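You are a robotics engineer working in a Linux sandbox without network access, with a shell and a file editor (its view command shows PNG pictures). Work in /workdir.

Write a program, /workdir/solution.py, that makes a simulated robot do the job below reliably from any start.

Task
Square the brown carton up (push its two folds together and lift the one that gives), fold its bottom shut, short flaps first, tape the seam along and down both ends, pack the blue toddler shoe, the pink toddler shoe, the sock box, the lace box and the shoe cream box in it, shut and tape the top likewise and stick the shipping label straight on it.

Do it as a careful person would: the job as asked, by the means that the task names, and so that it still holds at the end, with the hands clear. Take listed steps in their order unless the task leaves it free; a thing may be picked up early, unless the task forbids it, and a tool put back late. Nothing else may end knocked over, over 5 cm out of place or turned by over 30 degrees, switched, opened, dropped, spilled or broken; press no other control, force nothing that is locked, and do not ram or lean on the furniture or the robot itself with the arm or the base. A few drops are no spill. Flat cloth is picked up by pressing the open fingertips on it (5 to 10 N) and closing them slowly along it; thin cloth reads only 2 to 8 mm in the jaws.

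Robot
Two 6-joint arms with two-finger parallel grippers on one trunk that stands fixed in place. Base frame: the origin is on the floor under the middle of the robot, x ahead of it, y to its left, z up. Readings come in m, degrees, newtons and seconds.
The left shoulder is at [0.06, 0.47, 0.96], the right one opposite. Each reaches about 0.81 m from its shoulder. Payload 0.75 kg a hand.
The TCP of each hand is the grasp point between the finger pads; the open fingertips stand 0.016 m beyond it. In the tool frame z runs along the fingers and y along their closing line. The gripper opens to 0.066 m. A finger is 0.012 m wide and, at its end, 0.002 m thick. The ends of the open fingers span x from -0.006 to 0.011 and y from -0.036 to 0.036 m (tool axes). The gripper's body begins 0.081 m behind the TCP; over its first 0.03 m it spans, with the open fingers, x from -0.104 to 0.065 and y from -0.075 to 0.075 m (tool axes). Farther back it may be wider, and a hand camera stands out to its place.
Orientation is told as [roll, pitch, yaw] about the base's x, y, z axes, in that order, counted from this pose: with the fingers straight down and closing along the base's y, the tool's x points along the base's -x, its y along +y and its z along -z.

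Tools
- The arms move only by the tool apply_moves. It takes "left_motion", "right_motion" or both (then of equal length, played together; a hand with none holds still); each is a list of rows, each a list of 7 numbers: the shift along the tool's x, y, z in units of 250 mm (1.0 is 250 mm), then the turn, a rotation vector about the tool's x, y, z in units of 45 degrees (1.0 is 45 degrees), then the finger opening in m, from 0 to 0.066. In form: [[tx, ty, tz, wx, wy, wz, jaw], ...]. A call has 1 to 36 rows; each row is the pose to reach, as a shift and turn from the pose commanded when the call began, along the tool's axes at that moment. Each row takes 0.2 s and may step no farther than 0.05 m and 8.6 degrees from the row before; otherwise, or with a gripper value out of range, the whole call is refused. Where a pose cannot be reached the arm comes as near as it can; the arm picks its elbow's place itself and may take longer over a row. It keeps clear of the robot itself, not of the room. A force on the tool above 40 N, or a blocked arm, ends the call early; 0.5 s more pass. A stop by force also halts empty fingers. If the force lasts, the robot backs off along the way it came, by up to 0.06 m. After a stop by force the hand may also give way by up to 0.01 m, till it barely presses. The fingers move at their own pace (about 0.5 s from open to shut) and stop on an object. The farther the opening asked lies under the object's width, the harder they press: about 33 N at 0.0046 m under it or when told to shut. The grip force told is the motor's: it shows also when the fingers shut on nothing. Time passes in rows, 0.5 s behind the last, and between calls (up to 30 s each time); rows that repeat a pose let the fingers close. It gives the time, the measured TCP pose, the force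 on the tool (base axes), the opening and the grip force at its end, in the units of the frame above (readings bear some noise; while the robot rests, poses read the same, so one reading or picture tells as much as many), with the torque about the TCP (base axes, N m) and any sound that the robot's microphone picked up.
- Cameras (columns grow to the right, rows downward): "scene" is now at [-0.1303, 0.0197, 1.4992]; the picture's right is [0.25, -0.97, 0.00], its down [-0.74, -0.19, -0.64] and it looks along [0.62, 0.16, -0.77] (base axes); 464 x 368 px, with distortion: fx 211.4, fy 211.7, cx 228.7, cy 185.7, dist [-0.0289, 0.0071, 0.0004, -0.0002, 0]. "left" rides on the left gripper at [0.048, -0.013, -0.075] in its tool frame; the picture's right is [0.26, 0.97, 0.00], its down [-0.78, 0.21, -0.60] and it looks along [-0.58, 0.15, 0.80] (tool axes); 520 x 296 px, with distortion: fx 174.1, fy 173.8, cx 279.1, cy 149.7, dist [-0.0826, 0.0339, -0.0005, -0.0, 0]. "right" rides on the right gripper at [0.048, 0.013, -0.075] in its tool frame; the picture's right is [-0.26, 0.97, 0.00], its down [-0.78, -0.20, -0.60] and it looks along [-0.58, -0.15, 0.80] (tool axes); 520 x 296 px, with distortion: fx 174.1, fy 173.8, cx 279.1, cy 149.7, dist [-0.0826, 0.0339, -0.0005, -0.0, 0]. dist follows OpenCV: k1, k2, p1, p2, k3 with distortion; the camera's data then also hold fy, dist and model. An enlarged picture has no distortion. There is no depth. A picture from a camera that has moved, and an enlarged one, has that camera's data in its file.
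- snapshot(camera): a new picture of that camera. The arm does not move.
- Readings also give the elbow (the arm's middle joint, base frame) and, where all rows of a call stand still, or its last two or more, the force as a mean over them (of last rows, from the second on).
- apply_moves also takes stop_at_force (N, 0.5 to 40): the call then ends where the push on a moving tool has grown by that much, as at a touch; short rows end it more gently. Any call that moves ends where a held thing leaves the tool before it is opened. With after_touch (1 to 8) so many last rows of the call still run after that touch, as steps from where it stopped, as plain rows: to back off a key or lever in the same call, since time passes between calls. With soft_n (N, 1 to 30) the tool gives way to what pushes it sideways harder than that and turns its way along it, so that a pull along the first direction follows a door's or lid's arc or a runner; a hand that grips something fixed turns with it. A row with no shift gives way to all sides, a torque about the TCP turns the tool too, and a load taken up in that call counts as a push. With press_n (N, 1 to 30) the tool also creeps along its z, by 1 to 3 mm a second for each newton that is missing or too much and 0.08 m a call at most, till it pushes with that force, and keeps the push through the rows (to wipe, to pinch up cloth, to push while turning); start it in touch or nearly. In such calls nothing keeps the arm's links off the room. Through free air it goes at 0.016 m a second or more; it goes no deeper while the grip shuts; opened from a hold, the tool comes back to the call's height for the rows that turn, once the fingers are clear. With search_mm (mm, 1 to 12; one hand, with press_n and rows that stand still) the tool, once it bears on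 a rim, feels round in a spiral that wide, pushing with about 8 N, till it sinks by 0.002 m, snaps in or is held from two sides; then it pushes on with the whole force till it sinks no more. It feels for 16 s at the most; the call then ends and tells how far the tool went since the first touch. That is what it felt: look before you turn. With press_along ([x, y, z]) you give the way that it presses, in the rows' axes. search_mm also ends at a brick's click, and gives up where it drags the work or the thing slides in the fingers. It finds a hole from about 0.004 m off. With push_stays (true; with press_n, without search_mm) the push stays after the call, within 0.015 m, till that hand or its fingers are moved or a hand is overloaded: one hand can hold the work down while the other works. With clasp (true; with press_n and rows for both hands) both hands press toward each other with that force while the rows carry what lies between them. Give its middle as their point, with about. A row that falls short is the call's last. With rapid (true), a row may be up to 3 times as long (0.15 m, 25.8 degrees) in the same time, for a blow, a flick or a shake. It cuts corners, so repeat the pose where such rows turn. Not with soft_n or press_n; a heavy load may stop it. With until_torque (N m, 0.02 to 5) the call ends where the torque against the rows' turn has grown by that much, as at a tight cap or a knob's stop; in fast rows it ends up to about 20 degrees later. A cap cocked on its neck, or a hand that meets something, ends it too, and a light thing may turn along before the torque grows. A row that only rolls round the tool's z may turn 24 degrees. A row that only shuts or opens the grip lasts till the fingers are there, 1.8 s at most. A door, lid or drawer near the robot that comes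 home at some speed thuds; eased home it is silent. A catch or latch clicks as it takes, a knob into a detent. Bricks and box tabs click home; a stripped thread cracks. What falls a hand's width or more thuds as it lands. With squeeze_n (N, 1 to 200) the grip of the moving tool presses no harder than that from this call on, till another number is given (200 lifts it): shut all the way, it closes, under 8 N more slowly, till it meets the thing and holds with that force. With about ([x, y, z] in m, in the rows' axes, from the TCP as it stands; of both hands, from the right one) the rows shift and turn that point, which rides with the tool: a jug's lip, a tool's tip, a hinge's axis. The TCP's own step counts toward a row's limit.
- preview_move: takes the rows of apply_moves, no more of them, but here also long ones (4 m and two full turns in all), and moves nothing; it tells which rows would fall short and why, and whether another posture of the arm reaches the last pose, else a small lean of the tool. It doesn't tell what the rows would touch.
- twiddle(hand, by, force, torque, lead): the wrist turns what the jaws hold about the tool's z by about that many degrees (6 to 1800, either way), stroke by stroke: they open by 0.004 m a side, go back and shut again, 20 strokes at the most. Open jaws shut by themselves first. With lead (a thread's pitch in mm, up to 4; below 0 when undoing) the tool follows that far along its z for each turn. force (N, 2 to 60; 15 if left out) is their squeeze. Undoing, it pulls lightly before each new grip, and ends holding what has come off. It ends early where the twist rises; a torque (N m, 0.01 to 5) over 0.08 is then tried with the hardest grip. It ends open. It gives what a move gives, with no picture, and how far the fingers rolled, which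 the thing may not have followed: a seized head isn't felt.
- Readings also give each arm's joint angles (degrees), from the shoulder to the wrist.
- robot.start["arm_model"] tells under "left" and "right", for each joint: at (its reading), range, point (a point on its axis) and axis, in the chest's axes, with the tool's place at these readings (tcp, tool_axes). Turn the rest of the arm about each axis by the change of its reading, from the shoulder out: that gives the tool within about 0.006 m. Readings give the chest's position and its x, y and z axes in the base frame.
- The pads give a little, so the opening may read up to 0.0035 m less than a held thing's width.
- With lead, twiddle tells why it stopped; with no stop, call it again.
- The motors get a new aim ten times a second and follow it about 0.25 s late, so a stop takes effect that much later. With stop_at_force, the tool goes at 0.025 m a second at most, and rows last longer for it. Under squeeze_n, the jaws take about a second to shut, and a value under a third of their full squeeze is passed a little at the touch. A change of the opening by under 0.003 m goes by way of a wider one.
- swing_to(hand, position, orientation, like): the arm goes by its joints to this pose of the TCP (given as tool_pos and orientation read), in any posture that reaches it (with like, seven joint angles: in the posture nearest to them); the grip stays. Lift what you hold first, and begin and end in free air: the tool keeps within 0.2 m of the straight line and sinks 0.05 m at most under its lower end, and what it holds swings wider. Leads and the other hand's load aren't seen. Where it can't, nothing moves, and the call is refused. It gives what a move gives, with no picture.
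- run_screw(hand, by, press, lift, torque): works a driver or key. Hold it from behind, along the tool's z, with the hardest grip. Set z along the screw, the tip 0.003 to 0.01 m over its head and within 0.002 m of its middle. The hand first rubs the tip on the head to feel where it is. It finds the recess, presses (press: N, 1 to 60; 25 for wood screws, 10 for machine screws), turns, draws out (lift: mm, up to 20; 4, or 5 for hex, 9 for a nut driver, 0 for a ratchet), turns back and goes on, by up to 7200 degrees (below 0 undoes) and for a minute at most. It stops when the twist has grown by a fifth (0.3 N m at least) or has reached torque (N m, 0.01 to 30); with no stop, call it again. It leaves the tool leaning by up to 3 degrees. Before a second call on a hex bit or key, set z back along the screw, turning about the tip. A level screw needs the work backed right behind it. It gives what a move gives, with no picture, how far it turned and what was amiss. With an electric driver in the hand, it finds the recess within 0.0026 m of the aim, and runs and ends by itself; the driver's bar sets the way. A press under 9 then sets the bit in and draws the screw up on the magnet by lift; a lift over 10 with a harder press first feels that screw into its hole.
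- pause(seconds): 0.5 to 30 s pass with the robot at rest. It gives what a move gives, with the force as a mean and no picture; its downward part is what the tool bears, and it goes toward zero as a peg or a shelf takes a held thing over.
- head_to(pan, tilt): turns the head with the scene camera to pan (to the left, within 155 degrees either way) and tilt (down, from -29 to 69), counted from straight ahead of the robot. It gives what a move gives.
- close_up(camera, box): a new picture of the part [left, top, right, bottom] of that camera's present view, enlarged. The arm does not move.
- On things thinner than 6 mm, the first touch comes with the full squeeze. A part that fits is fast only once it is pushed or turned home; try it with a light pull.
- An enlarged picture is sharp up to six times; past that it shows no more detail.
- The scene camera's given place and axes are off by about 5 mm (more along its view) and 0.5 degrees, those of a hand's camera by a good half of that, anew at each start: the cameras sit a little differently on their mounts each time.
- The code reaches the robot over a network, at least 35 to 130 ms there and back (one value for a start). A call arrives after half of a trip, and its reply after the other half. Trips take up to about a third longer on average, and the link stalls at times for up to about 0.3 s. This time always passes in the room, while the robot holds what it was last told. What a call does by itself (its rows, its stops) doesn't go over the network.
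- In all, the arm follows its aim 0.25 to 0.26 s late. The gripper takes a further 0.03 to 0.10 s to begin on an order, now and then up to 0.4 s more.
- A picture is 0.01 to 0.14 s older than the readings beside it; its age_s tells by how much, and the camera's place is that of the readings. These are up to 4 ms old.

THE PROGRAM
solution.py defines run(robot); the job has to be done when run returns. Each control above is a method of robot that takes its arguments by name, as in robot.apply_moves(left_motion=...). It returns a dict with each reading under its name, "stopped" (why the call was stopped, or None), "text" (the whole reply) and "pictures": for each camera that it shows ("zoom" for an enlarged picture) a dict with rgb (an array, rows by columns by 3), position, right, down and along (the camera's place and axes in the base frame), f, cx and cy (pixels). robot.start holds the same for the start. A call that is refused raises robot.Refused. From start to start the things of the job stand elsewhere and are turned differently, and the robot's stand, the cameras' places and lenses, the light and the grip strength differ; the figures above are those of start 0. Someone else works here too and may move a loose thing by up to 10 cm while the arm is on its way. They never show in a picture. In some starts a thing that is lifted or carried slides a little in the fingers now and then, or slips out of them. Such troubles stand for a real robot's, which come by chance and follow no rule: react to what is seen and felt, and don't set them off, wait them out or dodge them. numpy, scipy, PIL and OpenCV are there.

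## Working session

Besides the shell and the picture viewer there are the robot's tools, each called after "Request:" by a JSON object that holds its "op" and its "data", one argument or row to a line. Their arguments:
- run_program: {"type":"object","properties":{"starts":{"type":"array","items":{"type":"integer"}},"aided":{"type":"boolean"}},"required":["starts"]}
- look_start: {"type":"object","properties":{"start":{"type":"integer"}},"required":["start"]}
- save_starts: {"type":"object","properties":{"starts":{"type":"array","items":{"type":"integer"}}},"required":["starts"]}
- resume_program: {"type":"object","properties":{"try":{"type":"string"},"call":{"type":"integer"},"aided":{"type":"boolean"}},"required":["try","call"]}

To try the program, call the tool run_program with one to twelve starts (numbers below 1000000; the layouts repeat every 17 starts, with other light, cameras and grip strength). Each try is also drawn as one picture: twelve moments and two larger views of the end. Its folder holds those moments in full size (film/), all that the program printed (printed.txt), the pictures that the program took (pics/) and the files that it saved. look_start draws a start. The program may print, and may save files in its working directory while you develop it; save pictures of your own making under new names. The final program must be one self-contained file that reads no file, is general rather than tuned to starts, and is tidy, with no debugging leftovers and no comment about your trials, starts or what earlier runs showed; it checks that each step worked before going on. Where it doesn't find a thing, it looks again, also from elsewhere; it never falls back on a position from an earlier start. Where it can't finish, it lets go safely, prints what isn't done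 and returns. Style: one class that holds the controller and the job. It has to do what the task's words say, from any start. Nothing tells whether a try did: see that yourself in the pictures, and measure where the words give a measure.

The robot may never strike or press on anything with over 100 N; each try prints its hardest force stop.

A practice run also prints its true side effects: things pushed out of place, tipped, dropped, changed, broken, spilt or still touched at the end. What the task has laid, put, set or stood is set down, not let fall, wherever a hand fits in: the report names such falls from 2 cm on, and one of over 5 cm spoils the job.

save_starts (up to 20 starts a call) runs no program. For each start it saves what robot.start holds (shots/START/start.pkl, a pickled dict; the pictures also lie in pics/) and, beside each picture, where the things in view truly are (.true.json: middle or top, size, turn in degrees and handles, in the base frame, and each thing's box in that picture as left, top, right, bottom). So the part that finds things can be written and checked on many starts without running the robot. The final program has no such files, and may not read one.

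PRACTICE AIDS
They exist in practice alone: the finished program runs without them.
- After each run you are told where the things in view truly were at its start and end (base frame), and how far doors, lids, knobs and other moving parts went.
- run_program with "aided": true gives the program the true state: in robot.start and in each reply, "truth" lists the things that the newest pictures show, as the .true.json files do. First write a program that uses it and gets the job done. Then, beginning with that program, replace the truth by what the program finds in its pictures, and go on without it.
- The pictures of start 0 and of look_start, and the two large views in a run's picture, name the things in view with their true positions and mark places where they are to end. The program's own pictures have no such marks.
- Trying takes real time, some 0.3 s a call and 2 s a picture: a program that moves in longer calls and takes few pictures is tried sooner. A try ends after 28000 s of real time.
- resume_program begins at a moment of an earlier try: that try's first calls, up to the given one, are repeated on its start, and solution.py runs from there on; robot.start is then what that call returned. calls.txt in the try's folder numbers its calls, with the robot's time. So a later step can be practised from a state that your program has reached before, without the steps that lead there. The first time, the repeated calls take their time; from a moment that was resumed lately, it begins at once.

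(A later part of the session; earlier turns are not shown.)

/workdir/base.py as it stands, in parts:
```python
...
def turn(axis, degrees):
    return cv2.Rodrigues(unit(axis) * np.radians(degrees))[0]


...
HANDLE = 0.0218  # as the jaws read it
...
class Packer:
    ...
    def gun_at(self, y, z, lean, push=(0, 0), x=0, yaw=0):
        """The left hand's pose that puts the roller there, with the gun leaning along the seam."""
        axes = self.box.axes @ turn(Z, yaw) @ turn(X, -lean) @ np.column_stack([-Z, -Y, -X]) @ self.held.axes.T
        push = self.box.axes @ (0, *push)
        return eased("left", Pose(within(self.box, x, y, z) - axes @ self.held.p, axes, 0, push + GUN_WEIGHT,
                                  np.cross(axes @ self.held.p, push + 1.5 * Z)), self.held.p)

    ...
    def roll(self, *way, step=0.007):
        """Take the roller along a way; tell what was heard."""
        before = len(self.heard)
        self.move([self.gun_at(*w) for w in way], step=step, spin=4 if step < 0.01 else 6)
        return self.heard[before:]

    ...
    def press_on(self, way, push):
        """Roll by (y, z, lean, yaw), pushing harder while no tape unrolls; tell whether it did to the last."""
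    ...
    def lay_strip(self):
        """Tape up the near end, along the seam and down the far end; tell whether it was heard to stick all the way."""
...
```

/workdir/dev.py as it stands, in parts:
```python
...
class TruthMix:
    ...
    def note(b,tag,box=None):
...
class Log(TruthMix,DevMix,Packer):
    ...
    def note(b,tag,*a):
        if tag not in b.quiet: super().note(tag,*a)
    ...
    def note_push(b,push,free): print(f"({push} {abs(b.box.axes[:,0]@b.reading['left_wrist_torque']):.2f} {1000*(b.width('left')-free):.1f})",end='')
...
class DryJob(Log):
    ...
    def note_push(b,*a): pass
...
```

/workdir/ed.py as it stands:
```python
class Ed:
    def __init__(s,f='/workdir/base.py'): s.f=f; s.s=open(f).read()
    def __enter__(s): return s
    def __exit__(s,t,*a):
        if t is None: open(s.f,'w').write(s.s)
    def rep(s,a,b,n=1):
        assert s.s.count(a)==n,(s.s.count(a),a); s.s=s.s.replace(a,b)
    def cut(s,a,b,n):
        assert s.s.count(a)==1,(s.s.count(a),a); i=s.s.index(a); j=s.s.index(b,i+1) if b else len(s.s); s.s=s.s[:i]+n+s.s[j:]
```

```bash
cd /workdir; cat dev.py; cat solution.py; cat sj lg st.py zs.py
```

```text
import sys,os,time,pickle,glob,json
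import numpy as np, cv2, warnings; warnings.simplefilter("ignore")
from base import *
from lib import proj,ray,onz,loadpic
np.set_printoptions(precision=3,suppress=True,linewidth=160)
class DevMix:
    n=0; truth={}; seen={}
    def __init__(s,robot):
        s.extra=('scene' not in robot.start.get('pictures',{}))+('left_tool_pos' not in robot.start)
        if 'scene' not in robot.start.get('pictures',{}): robot.start.setdefault('pictures',{}).update(robot.snapshot(camera='scene')['pictures'])
        if 'left_tool_pos' not in robot.start: robot.start.update({k:v for k,v in robot.pause(seconds=0.5).items() if k!='pictures'})
        super().__init__(robot)
    def call(s,name,**k):
        s.dump(); r=super().call(name,**k); s.n+=1
        if r.get('truth'): s.truth={t['name']:t for t in r['truth']}; s.seen={**s.seen,**s.truth}
        if r.get('stopped'): print('STOP',s.n,r['stopped'][:90])
        for k,v in r.items():
            if 'hear' in k and set(str(v))<=set('rip, '): print('r'*str(v).count('rip'),end=' ')
            elif 'reach' in k or 'sound' in k or 'hear' in k: print('!!',s.n,k[:10],str(v)[:110])
        return r
    def dump(s):
        if getattr(s.robot,'dry',0)!=1:
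            with open('state2.pkl','ab') as f: pickle.dump((s.n,{k:v for k,v in s.__dict__.items() if k not in('robot','reading','sc','scene','extra')},{k:v for k,v in s.reading.items() if k not in('pictures','text')}),f)
    def look(s,point,width,*a):
        v=super().look(point,width,*a)
        if getattr(s.robot,'dry',0)!=1:
            with open('views.pkl','ab') as f: pickle.dump(dict(n=s.n,who=sys._getframe(1).f_code.co_name,view=tuple(v),truth=s.truth,q={h:s.joints(h) for h in HANDS},held=tuple(s.held or ()),box=tuple(s.box or ()),point=point),f)
        return v
    def restore(s,run,call):
        s.__dict__.update(state_at(run,call)[1]); s.n=call+s.extra; s.aim={h:Pose(*a) for h,a in s.aim.items()}
    def rep(s,tag='',hs=HANDS):
        o=f"[{s.n}] {tag}"
        for h in hs:
            p,R=s.measured(h)
            o+=f" {h[0]}{p} e{np.round((p-s.aim[h][0])*1e3).astype(int)} F{np.round(s.force(h)).astype(int)} w{s.width(h)}"
        print(' '.join(o.split()))
    def tru(s,tag='',names=('brown carton','brown carton inside')):
        T=s.truth; o=[]
        for n,t in sorted(T.items()):
            if 'now' in t and abs(t['now'])>0.6: o.append(''.join(w[0] for w in n.split()[2:])+f"={t['now']:.0f}")
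        for n in names:
            if n in T: o.append(f"{n.split()[-1]}{T[n].get('centre',T[n].get('top'))} y{T[n]['yaw']:.0f} t{T[n].get('tilt','')}")
        print(f'[{s.n}]',tag,' '.join(o))
    def snap(s,cam='scene'): return s.call('snapshot',camera=cam)['pictures'][cam]
    def at(s,P,size,cam='scene'):
        P=np.asarray(P,float)
        if cam=='scene':
            if not hasattr(s,'sc'): s.sc=s.snap()
            pic=s.sc; W,H=464,368
        else:
            p,R=s.measured(cam); g=SIDE[cam]
            pic=dict(position=p+R@vec(0.048,-0.013*g,-0.075),right=R@vec(0.26*g,0.97,0),down=R@vec(-0.78,0.21*g,-0.6),along=R@vec(-0.58,0.15*g,0.8),f=174.1,cx=279.1,cy=149.7); W,H=520,296
        u,v=proj(pic,P); w=min(size/2/np.linalg.norm(P-pic['position'])*pic['f'],W/2-1); h=w*H/W
        u=np.clip(u,w,W-w); v=np.clip(v,h,H-h)
        return s.call('close_up',camera=cam,box=[int(b) for b in (u-w,v-h,u+w,v+h)])['pictures']['zoom']
class Dev(DevMix,Packer): pass
def states(run):
    o=[]
    with open(glob.glob(rundir(run)+'/state*.pkl')[0],'rb') as f:
        try:
            while True: o.append(pickle.load(f))
        except EOFError: return o
class Dry:
    dry=1
    class Refused(Exception): pass
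    def __init__(s,start=14,reading=None):
        s.start=pickle.load(open(f'/workdir/shots/{start}/start.pkl','rb')); s.start.update(reading or {}); s.start={k:v for k,v in s.start.items() if k!='heard' and 'reach' not in k}; s.start['stopped']=None; s.r=dict(s.start)
    ymax=0
    def put(s,h,p,R,q):
        if h=='left': s.ymax=max(s.ymax,0.5+0.3*np.sin(np.radians(-q[1]))*np.sin(np.radians(q[0])),(p+HAND@R.T)[:,1].max(),forward(h,q)[2][4][0][1]+0.04)
        s.r=dict(s.r); s.r[h+'_tool_pos']=list(p); s.r[h+'_orientation']=Rot.from_matrix(R@DOWN).as_euler('xyz',degrees=True); s.r[h+'_joint angles']=np.insert(q,2,0)
    def swing_to(s,hand,position,orientation,like):
        q=np.delete(like,2); s.put(hand,*forward(hand,q)[:2],q); print('  swing',hand[0],q.astype(int)); return s.r
    def apply_moves(s,**k):
        for h in HANDS:
            if h+'_motion' in k:
                p0=np.array(s.r[h+'_tool_pos']); R0=Rot.from_euler('xyz',s.r[h+'_orientation'],degrees=True).as_matrix()@DOWN; q=np.delete(s.r[h+'_joint angles'],2)
                for w in np.array(k[h+'_motion']):
                    p=p0+R0@w[:3]*0.25; R=R0@Rot.from_rotvec(w[3:6]*45,degrees=True).as_matrix(); q=nearest(h,p,R,q)
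                s.put(h,p,R,q); s.r[h+'_gripper_width']=w[6]
                if os.environ.get('Q'): print('  q',h[0],q.astype(int))
        return s.r
    def pause(s,**k): return s.r
    def head_to(s,**k): return dict(s.r,pictures=s.start['pictures'])
    def snapshot(s,camera): return {'pictures':s.start['pictures']}
    def close_up(s,camera,box): return {'pictures':{'zoom':s.start['pictures'][camera]}}
def true_carton(T):
    """middle, axes (length toward the left wall, front->back, bottom->top), rack angle"""
    g=lambda n:T.get('brown carton '+n)
    W={w:g(w+' wall') for w in ('left','right','back') if g(w+' wall')}
    phi=[180-t['now'] if w=='back' else t['now'] for w,t in W.items()]
    phi=phi[0] if phi else 90.
    c,s=cs(phi); d=vec(-c,s,0); n=vec(s,c,0)
    A=[];B=[]
    loc={'left':0.125*X,'right':-0.125*X,'back':0.085*d,'front':-0.085*d}; out={'left':n,'right':-n,'back':Y,'front':-Y}
    for w,t in W.items(): A.append(loc[w]+0.00175*out[w]);B.append(t['centre'])
    for w in loc:
        for e,sg in (('bottom',-1),('top',1)):
            t=g(f'{w} {e} flap')
            if t:
                a=loc[w]+0.00175*out[w]+sg*Z*(0.052 if w in('left','right') else 0.0555); ax=np.cross(sg*Z,-out[w])
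                for k in (-0.08,0.08): A.append(a+k*ax); B.append(vec(*t['pivot'])+k*vec(*t['axis']))
    A=np.array(A);B=np.array(B)
    R=Rot.align_vectors(B-B.mean(0),A-A.mean(0))[0].as_matrix(); p=B.mean(0)-R@A.mean(0)
    return p,R,phi,np.abs(A@R.T+p-B).max()
def _tc(s,tag=''):
    try:
        p,R,phi,e=true_carton(s.truth)
        s.tru(f"{tag} c{p} yaw{np.degrees(np.arctan2(-R[0,0],R[1,0])):.0f} ax{np.round(R[:,2],2)}",()); return p,R
    except Exception as e: print('no truth'); return vec(0.36,0.1,0.88),np.column_stack([Y,X,-Z])
DevMix.tc=_tc
def both(L): return {h:[o[h] for o in L] for h in L[0]}
def state_at(run,call):
    if os.path.exists(rundir(run)+'/state2.pkl'): return [s for s in states(run) if s[0]==call][-1]
    L=[l.split() for l in open(rundir(run)+'/calls.txt')]
    later=sum(int(l[0])>call and l[3] not in('snapshot','close_up') for l in L)-(L[-1][3]=='head_to')
    return states(run)[-1-later+('092' in rundir(run))]
def rundir(run): return glob.glob('/workdir/runs/%03d*'%run)[0] if isinstance(run,int) else '/workdir/runs/'+run
def dry(run,call): return Dry(int(rundir(run).split('start')[1])%17,state_at(run,call)[2])
def _see(b,t,p=1,C=vec(0.38,0.08,0.92),size=0.6):
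    if p: b.at(C,size)
    b.rep(); c,R=b.tc(t); return c,turn(Z,np.degrees(np.arctan2(-R[0,0],R[1,0])))
DevMix.see=_see
def true_gun(T):
    t=T['red tape gun']; c=vec(*t['centre']); d=vec(*t['handles'][0])-c; best=[]
    def res(x):
        R=Rot.from_rotvec(x).as_matrix()
        return np.r_[(R@vec(-0.0933,-0.017,0)-d)*1000,np.degrees(np.arccos(np.clip(R[2,2],-1,1)))-t['tilt'],(np.abs(R[2])@t['size']-np.ptp(t['foot_top_z']))*500]
    return c,res
def _tg(b,tag='',guess=None):
    if 'red tape gun' not in b.truth or isinstance(b.robot,Dry): return
    c,res=true_gun(b.truth); p,T=b.measured('left')
    r=least_squares(res,Rot.from_matrix(T@b.held[1]).as_rotvec()); R=Rot.from_rotvec(r.x).as_matrix(); P=c+R@vec(0.141,-0.05,0)
    print(' '.join(f"[{b.n}] {tag} roller{P} u{R[:,0].round(2)} w{R[:,2].round(2)} inhand{(T.T@(P-p)*1000).round()} {Rot.from_matrix(DOWN.T@T.T@R).as_rotvec(degrees=True).round()} fit{r.cost:.0f}".split()))
    return T.T@(P-p),T.T@R
DevMix.tg=_tg
def _gunkit(b,c,A):
    top=c+0.0573*Z
    def gun(y,z,lean=0,F=(0,0),x=0):
        T=A@turn(X,-lean)@np.column_stack([-Z,-Y,-X])@b.held[1].T
        return Pose(top+A@vec(x,y,z)-T@b.held[0],T,0,3.5*Z+A@vec(0,*F),np.cross(T@b.held[0],A@vec(0,*F)+1.5*Z))
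    def see(t,y=-0.12,z=-0.01,p=1,size=0.22):
        if p: b.at(top+A@vec(0,y,z),size)
        if isinstance(b.robot,Dry) or 'red tape gun' not in b.truth: return b.held
        cc,R,phi,_=true_carton(b.truth); g,res=true_gun(b.truth); p,T=b.measured('left'); B=turn(Z,np.degrees(np.arctan2(-R[0,0],R[1,0])))
        W=Rot.from_rotvec(least_squares(res,Rot.from_matrix(T@b.held[1]).as_rotvec()).x).as_matrix(); P=g+W@vec(0.141,-0.05,0); u=B.T@W[:,0]
        fl=[t['now'] for n,t in b.truth.items() if 'flap' in n and ('front' in n or 'back' in n) and t['now']>20]
        print(' '.join(f"[{b.n}] {t} roller{(B.T@(P-cc-0.0573*Z)*1000).round()} lean{np.degrees(np.arctan2(-u[1],-u[2])):.0f} side{np.degrees(np.arcsin(u[0])):.0f} inhand{(T.T@(P-p)*1000).round()} e{(A.T@(p-b.aim['left'].p)*1000).round()} F{(A.T@b.force('left')).round()} M{(A.T@b.reading['left_wrist_torque']).round(1)} w{b.width('left')} box{(A.T@(cc-c)*1000).round()} {fl}".replace('. ',' ').replace('.]',']').split()))
        return T.T@(P-p),T.T@W
    return gun,see
DevMix.gunkit=_gunkit
def _cal14(b):
    b.offset={'left':vec(-1.6,-0.4,0.3,3.5,3.2,0),'right':vec(0.5,0,-0.1,0.5,0.8,0)}
    for h in HANDS:
        q=nearest(h,*b.aim[h][:2],b.joints(h)); p,R,_=forward(h,q+b.offset[h]); b.aim[h]=b.aim[h]._replace(p=p,axes=R)
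DevMix.cal14=_cal14
M14=vec(5,5.5,-5.2,-0.4,-0.6,-0.5)
def loadview(f,mount=np.zeros(6)):
    d=json.load(open(f[:-4]+'.json')); ax=Rot.from_matrix(np.column_stack([d[k] for k in ('right','down','along')])).as_matrix()
    return remounted(View(cv2.imread(f)[...,::-1].copy(),vec(*d['position']),ax,d['f'],vec(d['cx'],d['cy'])),mount)
def ortho(v,c,R,w,h,k=2000):
    g=np.stack(np.meshgrid(np.arange(-w/2,w/2,1/k),np.arange(h/2,-h/2,-1/k)),-1)
    return cv2.remap(v.rgb,project(v,c+g@R[:,:2].T).astype('f'),None,1)
def grid(im,k=2000,d=0.02):
    h,w=im.shape[:2]; im=im.copy()
    for i in range(-20,21):
        col=(0,255,0) if i==0 else (0,160,255); x=int(w/2+i*d*k); y=int(h/2+i*d*k)
        if 0<=x<w: im[::4,x]=col
        if 0<=y<h: im[y,::4]=col
    return im
def save(im): cv2.imwrite('/workdir/pics/a.png',np.ascontiguousarray(im[...,::-1]))

def fmt(x): return ' '.join(str(x).replace('. ',' ').replace('.]',']').split()).replace('[ ','[')
class TruthMix:
    def tbox(b):
        if any('flap' in n for n in b.truth): b.lastc=true_carton(b.truth)
        c,R,phi,_=b.lastc; y=R[:,0]*np.sign(R[1,0]+R[0,0]); return Place(c+0.0573*Z,turn(Z,np.degrees(np.arctan2(-y[0],y[1])))),R,phi
    def tgun(b):
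        g,res=true_gun(b.truth); p,T=b.measured('left')
        W=Rot.from_rotvec(least_squares(res,Rot.from_matrix(T@b.held[1]).as_rotvec()).x).as_matrix(); return g+W@GUN_ROLLER,W
    def note(b,tag,box=None):
        if isinstance(b.robot,Dry): print(' ',tag,b.joints('left').astype(int),b.joints('right').astype(int)); return
        b.at(vec(0.38,0.1,0.88),0.6); o=f'[{b.n}] {tag}'
        try:
            B,R,phi=b.tbox(); t=f" box{(B.p*1000).round()} {heading(B):.0f} tilt{np.degrees(np.arccos(abs(R[2,2]))):.0f} rack{phi:.0f} "
            e='top' if R[2,2]>0 else 'bottom'; t+=' '.join(f"{w[0]}{b.truth[n]['now']:.0f}" for w in ('left','right','front','back') if (n:=f'brown carton {w} {e} flap') in b.truth)
            o+=t*(t!=getattr(b,'lastt','')); b.lastt=t
        except Exception: B=Place(0*X,np.eye(3))
        for h in HANDS[:1 if box else 2]: o+=f" {h[0].upper()} e{(B.axes.T@(b.measured(h)[0]-b.aim[h].p)*1000).round()} F{(B.axes.T@b.force(h)).round()} w{b.width(h)*1000:.0f}"
        if box and 'red tape gun' in b.truth:
            P,W=b.tgun(); u=B.axes.T@W[:,0]; p,T=b.measured('left')
            o+=f" roller{(B.axes.T@(P-B.p)*1000).round()} lean{np.degrees(np.arctan2(-u[1],-u[2])):.0f} side{np.degrees(np.arcsin(u[0])):.0f} inhand{(T.T@(P-p)*1000).round()} M{(B.axes.T@b.reading['left_wrist_torque'])[0]:.2f} w{b.width('left')*1000:.1f}"
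        print(fmt(o))
class Stub:
    def find_gun(b):
        if isinstance(b.robot,Dry): return Place(vec(0.479,0.416,0.769),turn(Z,10))
        b.snap(); t=b.seen.get('red tape gun',dict(centre=(0.479,0.416,0.769),yaw=10)); return Place(vec(*t['centre']),turn(Z,t['yaw']))
    def find_roller(b):
        if isinstance(b.robot,Dry): return b.held
        b.snap(); P,W=b.tgun(); p,T=b.measured('left'); return Place(T.T@(P-p),T.T@W)
    def find_label(b):
        if isinstance(b.robot,Dry): return Place(vec(0.685,0.235,0.815),np.eye(3))
        b.snap(); t=b.seen['shipping label']; return Place(vec(*t['centre']),turn(Z,t['yaw']+90))
    def show(b,label):
        if isinstance(b.robot,Dry): return b.note('label')
        b.at(b.aim['left'].p+0.04*b.aim['left'].axes[:,2],0.3); t=b.truth.get('shipping label',{})
        print(fmt(f"[{b.n}] tip{b.measured('left')[0]+0.016*b.measured('left')[1][:,2]} F{b.force('left').round()} w{b.width('left')} {t.get('centre')} y{t.get('yaw')} t{t.get('tilt')} {t.get('foot_top_z')}"))
    def find_box(b,guess):
        if isinstance(b.robot,Dry): return guess
        b.at(guess.p,0.6); return b.tbox()[0]
class Aided(Stub,TruthMix,DevMix,Packer): pass

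def guarded(f):
    def g(robot):
        try: f(robot)
        except Exception as e:
            import traceback; print('ERR',repr(e)[:300],[f'{x.name}:{x.lineno}' for x in traceback.extract_tb(e.__traceback__)][1:])
    return g

def views(run):
    o=[]
    with open(rundir(run)+'/views.pkl','rb') as f:
        try:
            while True: o.append(pickle.load(f)); o[-1]['view']=View(*o[-1]['view'])
        except EOFError: return o
PAL=dict(other=(0,255,255),bench=(150,150,150),white=(255,255,255),dark=(0,0,0),violet=(90,0,160),blue=(80,160,255),pink=(255,150,200),brown=(150,110,50),tape=(255,170,0),red=(255,0,0),orange=(255,90,0),yellow=(255,255,0),green=(0,200,0),hidden=(0,70,70),grey=(80,80,80))
def paint(v): return np.array([PAL[k] for k in KINDS],np.uint8)[v.kinds]
def overlay(v,parts,P,im=None):
    im=(v.rgb if im is None else im).copy()
    for p in parts: cv2.polylines(im,[cv2.convexHull((16*project(v,P.p+p.corners@P.axes.T)).astype(np.int32))],True,(0,255,0),1,cv2.LINE_AA,4)
    return im
def sheet(ims,cols,w):
    ims=[cv2.resize(i,(w,int(w*.8)),interpolation=cv2.INTER_AREA) for i in ims]; ims+=[ims[0]*0]*(-len(ims)%cols)
    save(np.vstack([np.hstack(ims[i:i+cols]) for i in range(0,len(ims),cols)]))

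TN={'blue shoe':'blue toddler shoe','pink shoe':'pink toddler shoe','label':'shipping label','tape gun':'red tape gun','flat carton':'brown carton inside'}
def tplace(T,name):
    t=T.get(TN.get(name,name))
    if not t: return None
    A=turn(Z,t['yaw']+90*(name.endswith('box') or name in('label','flat carton')))
    c=vec(*t['top'])+A@vec(0.05,0.126,0) if 'carton' in name else vec(*t['centre'])
    return Place(vec(*c[:2],THINGS[name].height),A)
def ps(P): return fmt(f"{(P.p[:2]*1000).round()} {heading(P):.0f}")
class Log(TruthMix,DevMix,Packer):
    """real perception; prints how it compares with the truth (aided runs)"""
    def note(b,tag,*a):
        if tag not in b.quiet: super().note(tag,*a)
    quiet=('shorts','astride','pinch','stood','out','right','left')
    def note_push(b,push,free): print(f"({push} {abs(b.box.axes[:,0]@b.reading['left_wrist_torque']):.2f} {1000*(b.width('left')-free):.1f})",end='')
    def note_glance(b,name,view,place):
        l=b.places[name]; print(' glance',fmt(((place.p-l.p)[:2]*1000).round()),round(angle_between(place.axes,l.axes)),fmt(np.round(likeness(view,THINGS[name].parts,place),2)))
    def find(b,name):
        P=super().find(name); T=tplace(b.truth,name)
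        if T and (np.linalg.norm(P.p-T.p)>0.012 or abs((heading(P)-heading(T)+90)%180-90)>6): print(f'[{b.n}] OFF',name,ps(P),'true',ps(T))
        return P
    def pick(b,name):
        print(f'[{b.n}] pick',name,ps(b.places[name]),fmt('%.0f %s'%b.best_hold(name,b.places[name]))); return super().pick(name)
    def free_place(b,*a): P=super().free_place(*a); print(' to',ps(P)); return P
    def find_tube(b): P,r=super().find_tube(); print(' tube',ps(P),round(r)); return P,r
    def find_box(b,f):
        P=super().find_box(f); o=''
        if any('flap' in n for n in b.truth): o=ps(b.tbox()[0])
        print(' box',ps(P),'true',o); return P
    def find_roller(b):
        super().find_roller(); o=''
        if 'red tape gun' in b.truth: P,W=b.tgun(); p,T=b.measured('left'); o=f"{(T.T@(P-p)*1000).round()} {angle_between(W,T@b.held.axes):.0f}"
        print(fmt(f' held {(b.held.p*1000).round()} true {o}'))
class DryJob(Log):
    def calibrate(b): b.park(*HANDS)
    def look(b,*a): return None
    def approach(b,h,name,go): go(b.places[name]); return b.places[name]
    def width(b,h): return 0.022
    def note(b,*a):
        if os.environ.get('Q'): super().note(*a)
    def find(b,name):
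        if name not in b.places: b.places[name]=tplace(b.T,name)
        return b.places[name]
    def find_tube(b): b.k=getattr(b,'k',-1)+1; return b.places['flat carton'],(-88,-6)[min(b.k,1)]
    def find_box(b,f): return b.box
    def find_roller(b): pass
    def note_push(b,*a): pass
    def roll(b,*a,**k): super().roll(*a,**k); return 'rip'
    def free_place(b,*a):
        b.look=lambda *a:b.room; P=super().free_place(*a); del b.look; return P
def job(robot,first=0,last=99,AT=None,extra=None):
    import contextlib,traceback
    b=Log(robot); err=None
    if AT: b.restore(*AT)
    for h in HANDS: robot.start['pictures'].setdefault(h,dict(rgb=np.zeros((296,520,3))))
    with open('log.txt','w',buffering=1) as o, contextlib.redirect_stdout(o):
        try:
            for i,(w,f,*a) in list(enumerate(b.steps()))[first:last+1]:
                print(f'== {i} {w} @{b.n}'); f(*a)
            if extra: extra(b)
        except Exception as e: err=f"ERR {repr(e)[:200]} {[f'{x.name}:{x.lineno}' for x in traceback.extract_tb(e.__traceback__)][1:]}"; print(err)
    b.dump(); print((err or 'END')[:60],b.n)
rd=lambda f:cv2.imread(f)[...,::-1].copy()
zooms=lambda r:sorted(glob.glob(rundir(r)+'/pics/*zoom.png'),key=lambda f:int(os.path.basename(f).split('_')[0]))
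import sys
sys.path.insert(0,'/workdir')
from dev import *
def ex(b):
    print(b.lay_strip()); b.find_roller()
    b.move(right=b.shifted("right", 0.1 * Z, push=0 * Z))
    b.lay_gun_down(b.places['tape gun'])
    b.swing(left=tip(within(b.box, 0, 0.22, 0.02), b.box.axes @ aimed(-90, 65), 0.066))
    b.look(within(b.box, 0, 0.128, -0.04), 0.2, "left"); b.note('x')
def run(robot): job(robot,6,5,('092_start8',352),ex)
#!/bin/bash
# sj first last [run call]
AT=None; [ -n "$3" ] && AT="('$3',$4)"
printf "import sys\nsys.path.insert(0,'/workdir')\nfrom dev import *\ndef run(robot): job(robot,$1,$2,$AT)\n" > /workdir/solution.py; date +%T
#!/bin/bash
# lg RUN[_startS] [lines]
for d in /workdir/runs/$( [[ $1 == *_* ]] && echo $1 || printf '%03d*' $1); do echo $(basename $d); sed '/roller/s/ box\[.* L e/ e/' $d/log.txt | cut -c1-450 | tail -${2:-60}; done
from dev import *
# st.py RUN a b : readings per call in the box frame
r=sys.argv[1]; r=int(r) if r.isdigit() else r
for n,d,rd_ in states(r):
    if int(sys.argv[2])<=n<=int(sys.argv[3]):
        b=Log.__new__(Log); b.__dict__.update(d); b.reading=rd_; B=b.box or Place(0*X,np.eye(3))
        o=f"{n} {rd_['time_s']:.0f}"
        for h in HANDS: o+=f" {h[0]}{(B.axes.T@(b.measured(h)[0]-B.p)*1000).round()} e{(B.axes.T@(b.measured(h)[0]-b.aim[h].p)*1000).round()} F{(B.axes.T@b.force(h)).round()} w{b.width(h)*1000:.1f}"
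        if b.held: p,T=b.measured('left'); o+=f" R{(B.axes.T@(p+T@b.held.p-B.p)*1000).round()} M{B.axes[:,0]@rd_['left_wrist_torque']:.2f}"
        if o[o.index(' l'):]!=globals().get('last'): print(fmt(o),rd_.get('heard',''))
        last=o[o.index(' l'):]
from dev import *
# zs.py RUN[_startS] cols width a:b | i,j,k  (indices into the zoom pictures)
r=sys.argv[1]; fs=sorted(glob.glob(rundir(int(r) if r.isdigit() else r)+'/pics/*zoom.png'),key=lambda f:int(os.path.basename(f).split('_')[0]))
a=sys.argv[4]; fs=eval(f'fs[{a}]') if ':' in a else [fs[int(i)] for i in a.split(',')]
fs+=[sorted(glob.glob(os.path.dirname(fs[0])+'/../film/*'))[int(i)] for i in sys.argv[5:]]
sheet([cv2.imread(f)[...,::-1] for f in fs],int(sys.argv[2]),int(sys.argv[3]))
```

```bash
cd /workdir && ./lg 95 14; ./lg 97 14; ./lg 091_start8 80 | grep -n -i "roller\|held" | head -20
```

```text
095_start8
(5.5 0.71 1.0)(7.0 0.75 1.7)(8.5 0.91 2.0)(10.0 0.92 3.0)(10.0 1.00 2.7)r (10.0 0.98 3.0r)(10.0 0.92 3.0)(10.0 1.03 3.0)r (10.0 0.96 3.0r)(10.0 0.97 3.0)(10.0 0.98 3.0)(10.0 0.95 3.0)r (10.0 0.90 3.0r)[369] end e[10 15 -2] F[0 -6 -7] w25 roller[3 -141 -15] lean-14 side0 inhand[157 -6 116] M-0.91 w24.8
[371] corner L e[-2 -4 0] F[-1 1 -6] w22 roller[-1 -152 14] lean-8 side1 inhand[158 13 119] M0.13 w22.4
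r [373] on L e[-2 -6 3] F[4 -4 4] w22 roller[-3 -85 12] lean-16 side-1 inhand[158 31 114] M0.32 w21.8
rrr rrrr r [378] top e[0 -3 -5] F[-4 -3 -1] w23 roller[-12 96 14] lean48 side-4 inhand[161 12 114] M-0.22 w23.1
r (6.5 0.62 2.0r)(6.5 0.63 2.0)(6.5 0.59 2.0)(6.5 0.55 1.7)(6.5 0.59 2.0)(6.5 0.63 2.0)(6.5 0.58 2.0)(8.0 0.61 2.0)(9.5 0.82 2.3)(11.0 0.76 2.3)(12.5 0.71 2.7)[391] end L e[10 -23 4] F[-0 9 -1] w24 roller[-45 145 -83] lean71 side-20 inhand[171 70 72] M0.71 w24.5
!! 392 heard snap
[393] cut e[4 -14 -5] F[4 4 -6] w24 roller[-45 160 -78] lean46 side-18 inhand[171 67 75] M0.16 w24.1
False
held [144 36 130] true [149 38 126] 2
[406] x box[349 91 939] -43 tilt0 rack91 l90 r90 f90 b90 L e[2 -2 4] F[-7 -3 -1] w66 R e[2 1 2] F[-0 1 -1] w0
097_start8
(5.5 0.69 1.0)(7.0 0.73 1.7)(8.5 0.95 2.0)(10.0 1.00 2.3)(11.5 1.27 3.4)(7 0.73 1.3)(8.5 1.01 1.7)(10.0 1.13 2.0)(11.5 1.18 3.4)r (8 0.79 1.3)(8 0.79 1.3)r (8 0.86 1.3)(8 0.84 1.3)(8 0.83 1.3)r (8 0.79 1.3)(8 0.77 1.3)[375] end e[6 8 -0] F[2 -6 -5] w23 roller[0 -142 -10] lean-15 side2 inhand[161 2 117] M-0.77 w23.1
r [377] on e[-3 -7 1] F[3 -5 4] w22 roller[-15 -74 13] lean-19 side-4 inhand[165 41 105] M0.37 w22.4
(13 0.31 0.6)!! 381 heard snap
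(16 0.17 0.6)held [173 32 95] true [178 30 93] 2
[386] over e[5 -7 -1] F[0 1 -2] w22 roller[-3 147 -15] lean91 side-4 inhand[179 37 86] M0.36 w21.8
r (6 0.32 0.6)(6 0.27 0.6)(6 0.24 0.6)(6 0.25 0.6)(6 0.25 0.6)(8 0.23 0.6)(9 0.20 0.6)(11 0.22 0.6)[395] end e[16 -31 0] F[-3 1 -0] w22 roller[-71 147 -71] lean88 side-31 inhand[195 49 12] M0.22 w22.4
!! 396 heard snap
[397] cut L e[4 -9 -7] F[4 4 -6] w22 roller[-79 169 -59] lean52 side-30 inhand[195 47 8] M0.13 w22.1
False
held [174 32 94] true [174 43 91] 4
[410] x box[349 91 939] -43 tilt0 rack91 l90 r90 f90 b90 L e[3 -3 4] F[-8 -3 -1] w66 R e[1 1 4] F[-0 1 -1] w0
5:[351] roll e[-1 -4 0] F[-2 -1 -6] w22 roller[-67 201 29] lean11 side-0 inhand[155 30 115] M0.08 w21.8
6:held [150 30 119] true [155 30 115] 1
8:[356] roll L e[-0 -2 3] F[0 0 -2] w22 roller[-70 226 64] lean-31 side0 inhand[152 30 116] M-0.10 w21.8
9:held [144 33 123] true [152 29 116] 3
10:[360] roll L e[0 -2 -5] F[6 -6 -2] w22 roller[-14 -159 -52] lean-8 side-3 inhand[158 28 111] M0.05 w21.8
11:(0.0 0.05 0.0)(1.5 0.35 0.0)(3.0 0.63 0.3)(4.5 0.76 0.6)(6.0 0.72 1.3)(7.5 0.76 1.7)(9.0 0.92 2.0)[369] pressed L e[7 14 -3] F[5 -9 -3] w24 roller[2 -141 -60] lean-3 side-2 inhand[154 3 120] M-0.92 w23.8
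13:[371] roll L e[8 16 -2] F[-4 -2 -8] w24 roller[-9 -142 -8] lean-2 side-4 inhand[161 -2 111] M-0.83 w24.1
14:[373] roll L e[5 13 4] F[-6 5 -7] w23 roller[-50 -153 12] lean-6 side-8 inhand[185 -12 79] M-0.11 w22.8
16:[375] roll L e[3 4 0] F[4 -5 3] w22 roller[-4 -83 13] lean-21 side-2 inhand[155 34 115] M0.46 w22.1
19:[379] roll e[-2 -3 6] F[3 -2 5] w22 roller[-13 -0 13] lean20 side-4 inhand[159 32 113] M-0.17 w21.8
21:[382] roll L e[0 -1 -1] F[-4 -4 -2] w22 roller[-11 103 13] lean48 side-5 inhand[160 22 116] M-0.20 w22.4
23:[384] roll L e[1 -1 3] F[-5 -6 -5] w22 roller[-1 143 4] lean76 side-3 inhand[155 34 120] M0.48 w21.8
25:(-4.5 0.68 0.6)(-6.0 0.69 1.7)(-7.5 0.74 1.7)(-9.0 0.82 2.0)[393] pressed L e[7 -16 -2] F[4 8 -7] w24 roller[-31 144 -33] lean68 side-16 inhand[167 63 89] M0.82 w23.8
26:[395] roll L e[7 -19 3] F[-1 4 -2] w24 roller[-37 145 -71] lean67 side-18 inhand[168 66 84] M0.61 w23.8
28:[398] roll L e[2 -4 9] F[4 8 1] w24 roller[-30 167 -48] lean15 side-13 inhand[168 63 86] M0.59 w23.8
29:[400] roll e[-0 1 0] F[5 2 -2] w22 roller[-71 214 22] lean7 side2 inhand[149 40 128] M0.20 w22.1
30:held [144 37 131] true [148 41 127] 4
```

```bash
cd /workdir
python - <<'E'
from ed import Ed
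with Ed() as e:
    e.rep('''    def gun_at(self, y, z, lean, push=(0, 0), x=0, yaw=0):
        """The left hand's pose that puts the roller there, with the gun leaning along the seam."""
        axes = self.box.axes @ turn(Z, yaw) @ turn(X, -lean) @ np.column_stack([-Z, -Y, -X]) @ self.held.axes.T
''','''    def gun_at(self, y, z, lean, push=(0, 0), x=0, yaw=0):
        """The left hand's pose that puts the roller there, with the gun leaning along the seam.

        The gun is canted so that the push runs through the finger pads; otherwise it swivels in them."""
        gun = self.box.axes @ turn(Z, yaw) @ turn(X, -lean) @ turn(Y, -4.5 - yaw / 2) @ np.column_stack([-Z, -Y, -X])
        axes = gun @ self.held.axes.T
''')
    e.cut('    def press_on(self, way, push):','    def lay_strip(self):','''    def press_on(self, start, end, count, push, yaw=0):
        """Roll from one (y, z, lean) to another; tell how often tape was heard to unroll."""
        heard = ""
        for point in np.linspace(start, end, count):
            heard += self.roll((*point, push, 0, yaw))
            self.note_push(round(np.abs(push).max()), HANDLE)
        self.note("end", self.box)
        return heard.count("rip")

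''')
    e.rep('self.press_on(np.linspace((-0.141, z, -28, -8), (-0.141, 0.004, -20, -8), 8), (push + 0.5, 0))','self.press_on((-0.141, z, -28), (-0.141, 0.004, -20), 4, (push + 0.5, 0), -8)')
    e.rep('(-0.082, 0.0125, -15, (0, -9)))','(-0.082, 0.0125, -15, (0, -8)))')
    e.rep('''        self.roll((-0.065, 0.0125, 3, (0, -12)))
        self.press_on(np.linspace((-0.065, 0.0125, 3, 0), (0.095, 0.0125, 11, 0), 6), (0, -13))
''','''        self.press_on((-0.065, 0.0125, 3), (0.095, 0.0125, 11), 3, (0, -8.5))
''')
    e.rep('whole = self.press_on(np.linspace((0.141, -0.006, 91, 0), (0.141, -0.06, 90, 0), 9), (-6.5, 0))','whole = self.press_on((0.141, -0.006, 91), (0.141, -0.06, 90), 4, (-6.5, 0)) > 1')
E
python - <<'E'
from base import *
print(turn(Y,-4.5)@-Z)
E
```

```text
[ 0.0784591   0.         -0.99691733]
```

Request:
{"op": "resume_program", "data": {
  "try": "092_start8",
  "call": 352,
  "aided": true
}}

```text
start 8: the program ran to its end; ended at 768 s after 56 calls; force stops 0; side effects: none; picture: runs/098_start8/film.png
truly, at the start (base frame, m): blue toddler shoe middle [0.275, -0.291, 0.781], turned 180.0 degrees; brown carton inside top [0.421, 0.277, 0.828], turned -100.0 degrees; pink toddler shoe middle [0.538, -0.223, 0.781], turned -116.0 degrees; sock box middle [0.354, -0.202, 0.756], turned 101.0 degrees; lace box middle [0.338, -0.096, 0.752], turned -157.0 degrees; shoe cream box middle [0.44, -0.072, 0.757], turned 133.0 degrees; shipping label middle [0.697, 0.328, 0.815], turned -101.0 degrees; brown carton right bottom flap middle [0.341, 0.077, 0.745], turned to -0.0 degrees (shut 90.0, open 0.0); brown carton back bottom flap middle [0.344, 0.118, 0.752], turned to 0.0 degrees (shut 90.0, open 0.0); brown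 carton back wall middle [0.441, 0.101, 0.752], turned to 178.0 degrees (shut 90.0, open 0.0); brown carton back top flap middle [0.539, 0.085, 0.752], turned to 0.0 degrees (shut 90.0, open 0.0); brown carton front bottom flap middle [0.372, 0.285, 0.742], turned to 0.0 degrees (shut 90.0, open 0.0); brown carton left bottom flap middle [0.383, 0.324, 0.749], turned to 0.0 degrees (shut 90.0, open 0.0); brown carton left wall middle [0.476, 0.308, 0.749], turned to 2.0 degrees (shut 90.0, open 0.0); carton leaflet middle [0.737, -0.011, 0.873], turned -90.0 degrees; brown carton front top flap middle [0.567, 0.252, 0.742], turned to 0.0 degrees (shut 90.0, open 0.0)
truly, at the end (base frame, m): brown carton middle [0.284, 0.149, 0.881], turned -133.0 degrees; blue toddler shoe middle [0.275, -0.291, 0.781], turned 180.0 degrees; brown carton inside top [0.347, 0.09, 0.931], turned -133.0 degrees; pink toddler shoe middle [0.538, -0.223, 0.781], turned -116.0 degrees; sock box middle [0.354, -0.202, 0.756], turned 101.0 degrees; lace box middle [0.596, -0.352, 0.752], turned 180.0 degrees; shoe cream box middle [0.448, -0.354, 0.757], turned -104.0 degrees; shipping label middle [0.697, 0.328, 0.815], turned -101.0 degrees; brown carton back bottom flap middle [0.382, 0.063, 0.937], turned to 90.3 degrees (shut 90.0, open 0.0); brown carton left wall middle [0.435, 0.184, 0.881], turned to 91.4 degrees (shut 90.0, open 0.0); brown carton left bottom flap middle [0.407, 0.152, 0.933], turned to 90.0 degrees (shut 90.0, open 0.0); brown carton right bottom flap middle [0.291, 0.031, 0.933], turned to 90.0 degrees (shut 90.0, open 0.0); brown carton front bottom flap middle [0.315, 0.119, 0.937], turned to 90.1 degrees (shut 90.0, open 0.0); brown carton back wall middle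 [0.414, 0.034, 0.881], turned to 88.6 degrees (shut 90.0, open 0.0); brown carton left top flap middle [0.435, 0.184, 0.787], turned to -0.0 degrees (shut 90.0, open 0.0); brown carton right wall middle [0.262, -0.002, 0.881], turned to 91.4 degrees (shut 90.0, open 0.0)
truly, parts that move: brown carton right bottom flap turns from 90 (shut) to 0 (open) degrees: -0 at the start, -0 to 90 on the way, 90 at the end; brown carton back bottom flap turns from 90 (shut) to 0 (open) degrees: 0 at the start, 0 to 90.3 on the way, 90.3 at the end; brown carton back wall turns from 90 (shut) to 0 (open) degrees: 178 at the start, 88.6 to 178 on the way, 88.6 at the end; brown carton back top flap turns from 90 (shut) to 0 (open) degrees: 0 at the start, -0.6 to 0 on the way, -0.6 at the end; brown carton front bottom flap turns from 90 (shut) to 0 (open) degrees: 0 at the start, 0 to 90.3 on the way, 90.1 at the end; brown carton left bottom flap turns from 90 (shut) to 0 (open) degrees: 0 at the start, 0 to 90 on the way, 90 at the end; brown carton left wall turns from 90 (shut) to 0 (open) degrees: 2 at the start, 2 to 91.4 on the way, 91.4 at the end; brown carton front top flap turns from 90 (shut) to 0 (open) degrees: 0 at the start, 0 to 4.7 on the way, 2.3 at the end
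END 408
```

```bash
cd /workdir; ./lg 98; python zs.py 98 3 420 -6:
```

```text
098_start8
(5.5 0.71 1.0)(7.0 0.76 1.7)(8.5 0.96 2.0)(10.0 1.06 2.3)(11.5 1.15 3.4)(7 0.76 1.0)(8.5 1.00 1.7)(10.0 1.12 2.3)(11.5 1.09 3.4)r (8 0.90 1.0)(8 0.83 1.3)r (8 0.84 1.3)r (8 0.81 1.3)[372] end e[7 9 1] F[1 -7 -6] w23 roller[6 -142 -10] lean-15 side3 inhand[158 3 121] M-0.81 w23.1
r [374] on e[-3 -6 5] F[3 -5 3] w22 roller[-10 -79 12] lean-16 side0 inhand[164 34 108] M0.39 w22.1
(8 0.26 0.6)!! 377 heard snap
(8 0.23 0.6)(8 0.02 0.0)[379] end e[0 -5 7] F[-3 -3 5] w22 roller[-19 95 13] lean10 side-2 inhand[170 32 102] M-0.02 w21.8
held [164 32 106] true [171 32 101] 2
[384] over e[3 -7 1] F[0 1 -1] w22 roller[-2 145 -10] lean92 side2 inhand[171 35 101] M0.37 w21.8
r (6 0.42 0.3)r (6 0.35 0.3)r (6 0.38 0.3)(6 0.47 0.3)[389] end L e[6 -4 2] F[-4 2 -1] w22 roller[-13 140 -61] lean91 side-3 inhand[177 40 88] M0.48 w22.1
[395] cut L e[0 4 4] F[4 6 0] w23 roller[-33 175 -59] lean15 side-8 inhand[179 57 67] M0.36 w23.1
!! 396 heard snap
False
held [167 32 103] true [168 46 98] 5
[408] x box[349 91 939] -43 tilt0 rack91 l90 r90 f90 b90 L e[2 -3 4] F[-7 -3 -1] w66 R e[1 1 3] F[0 2 -1] w0
```

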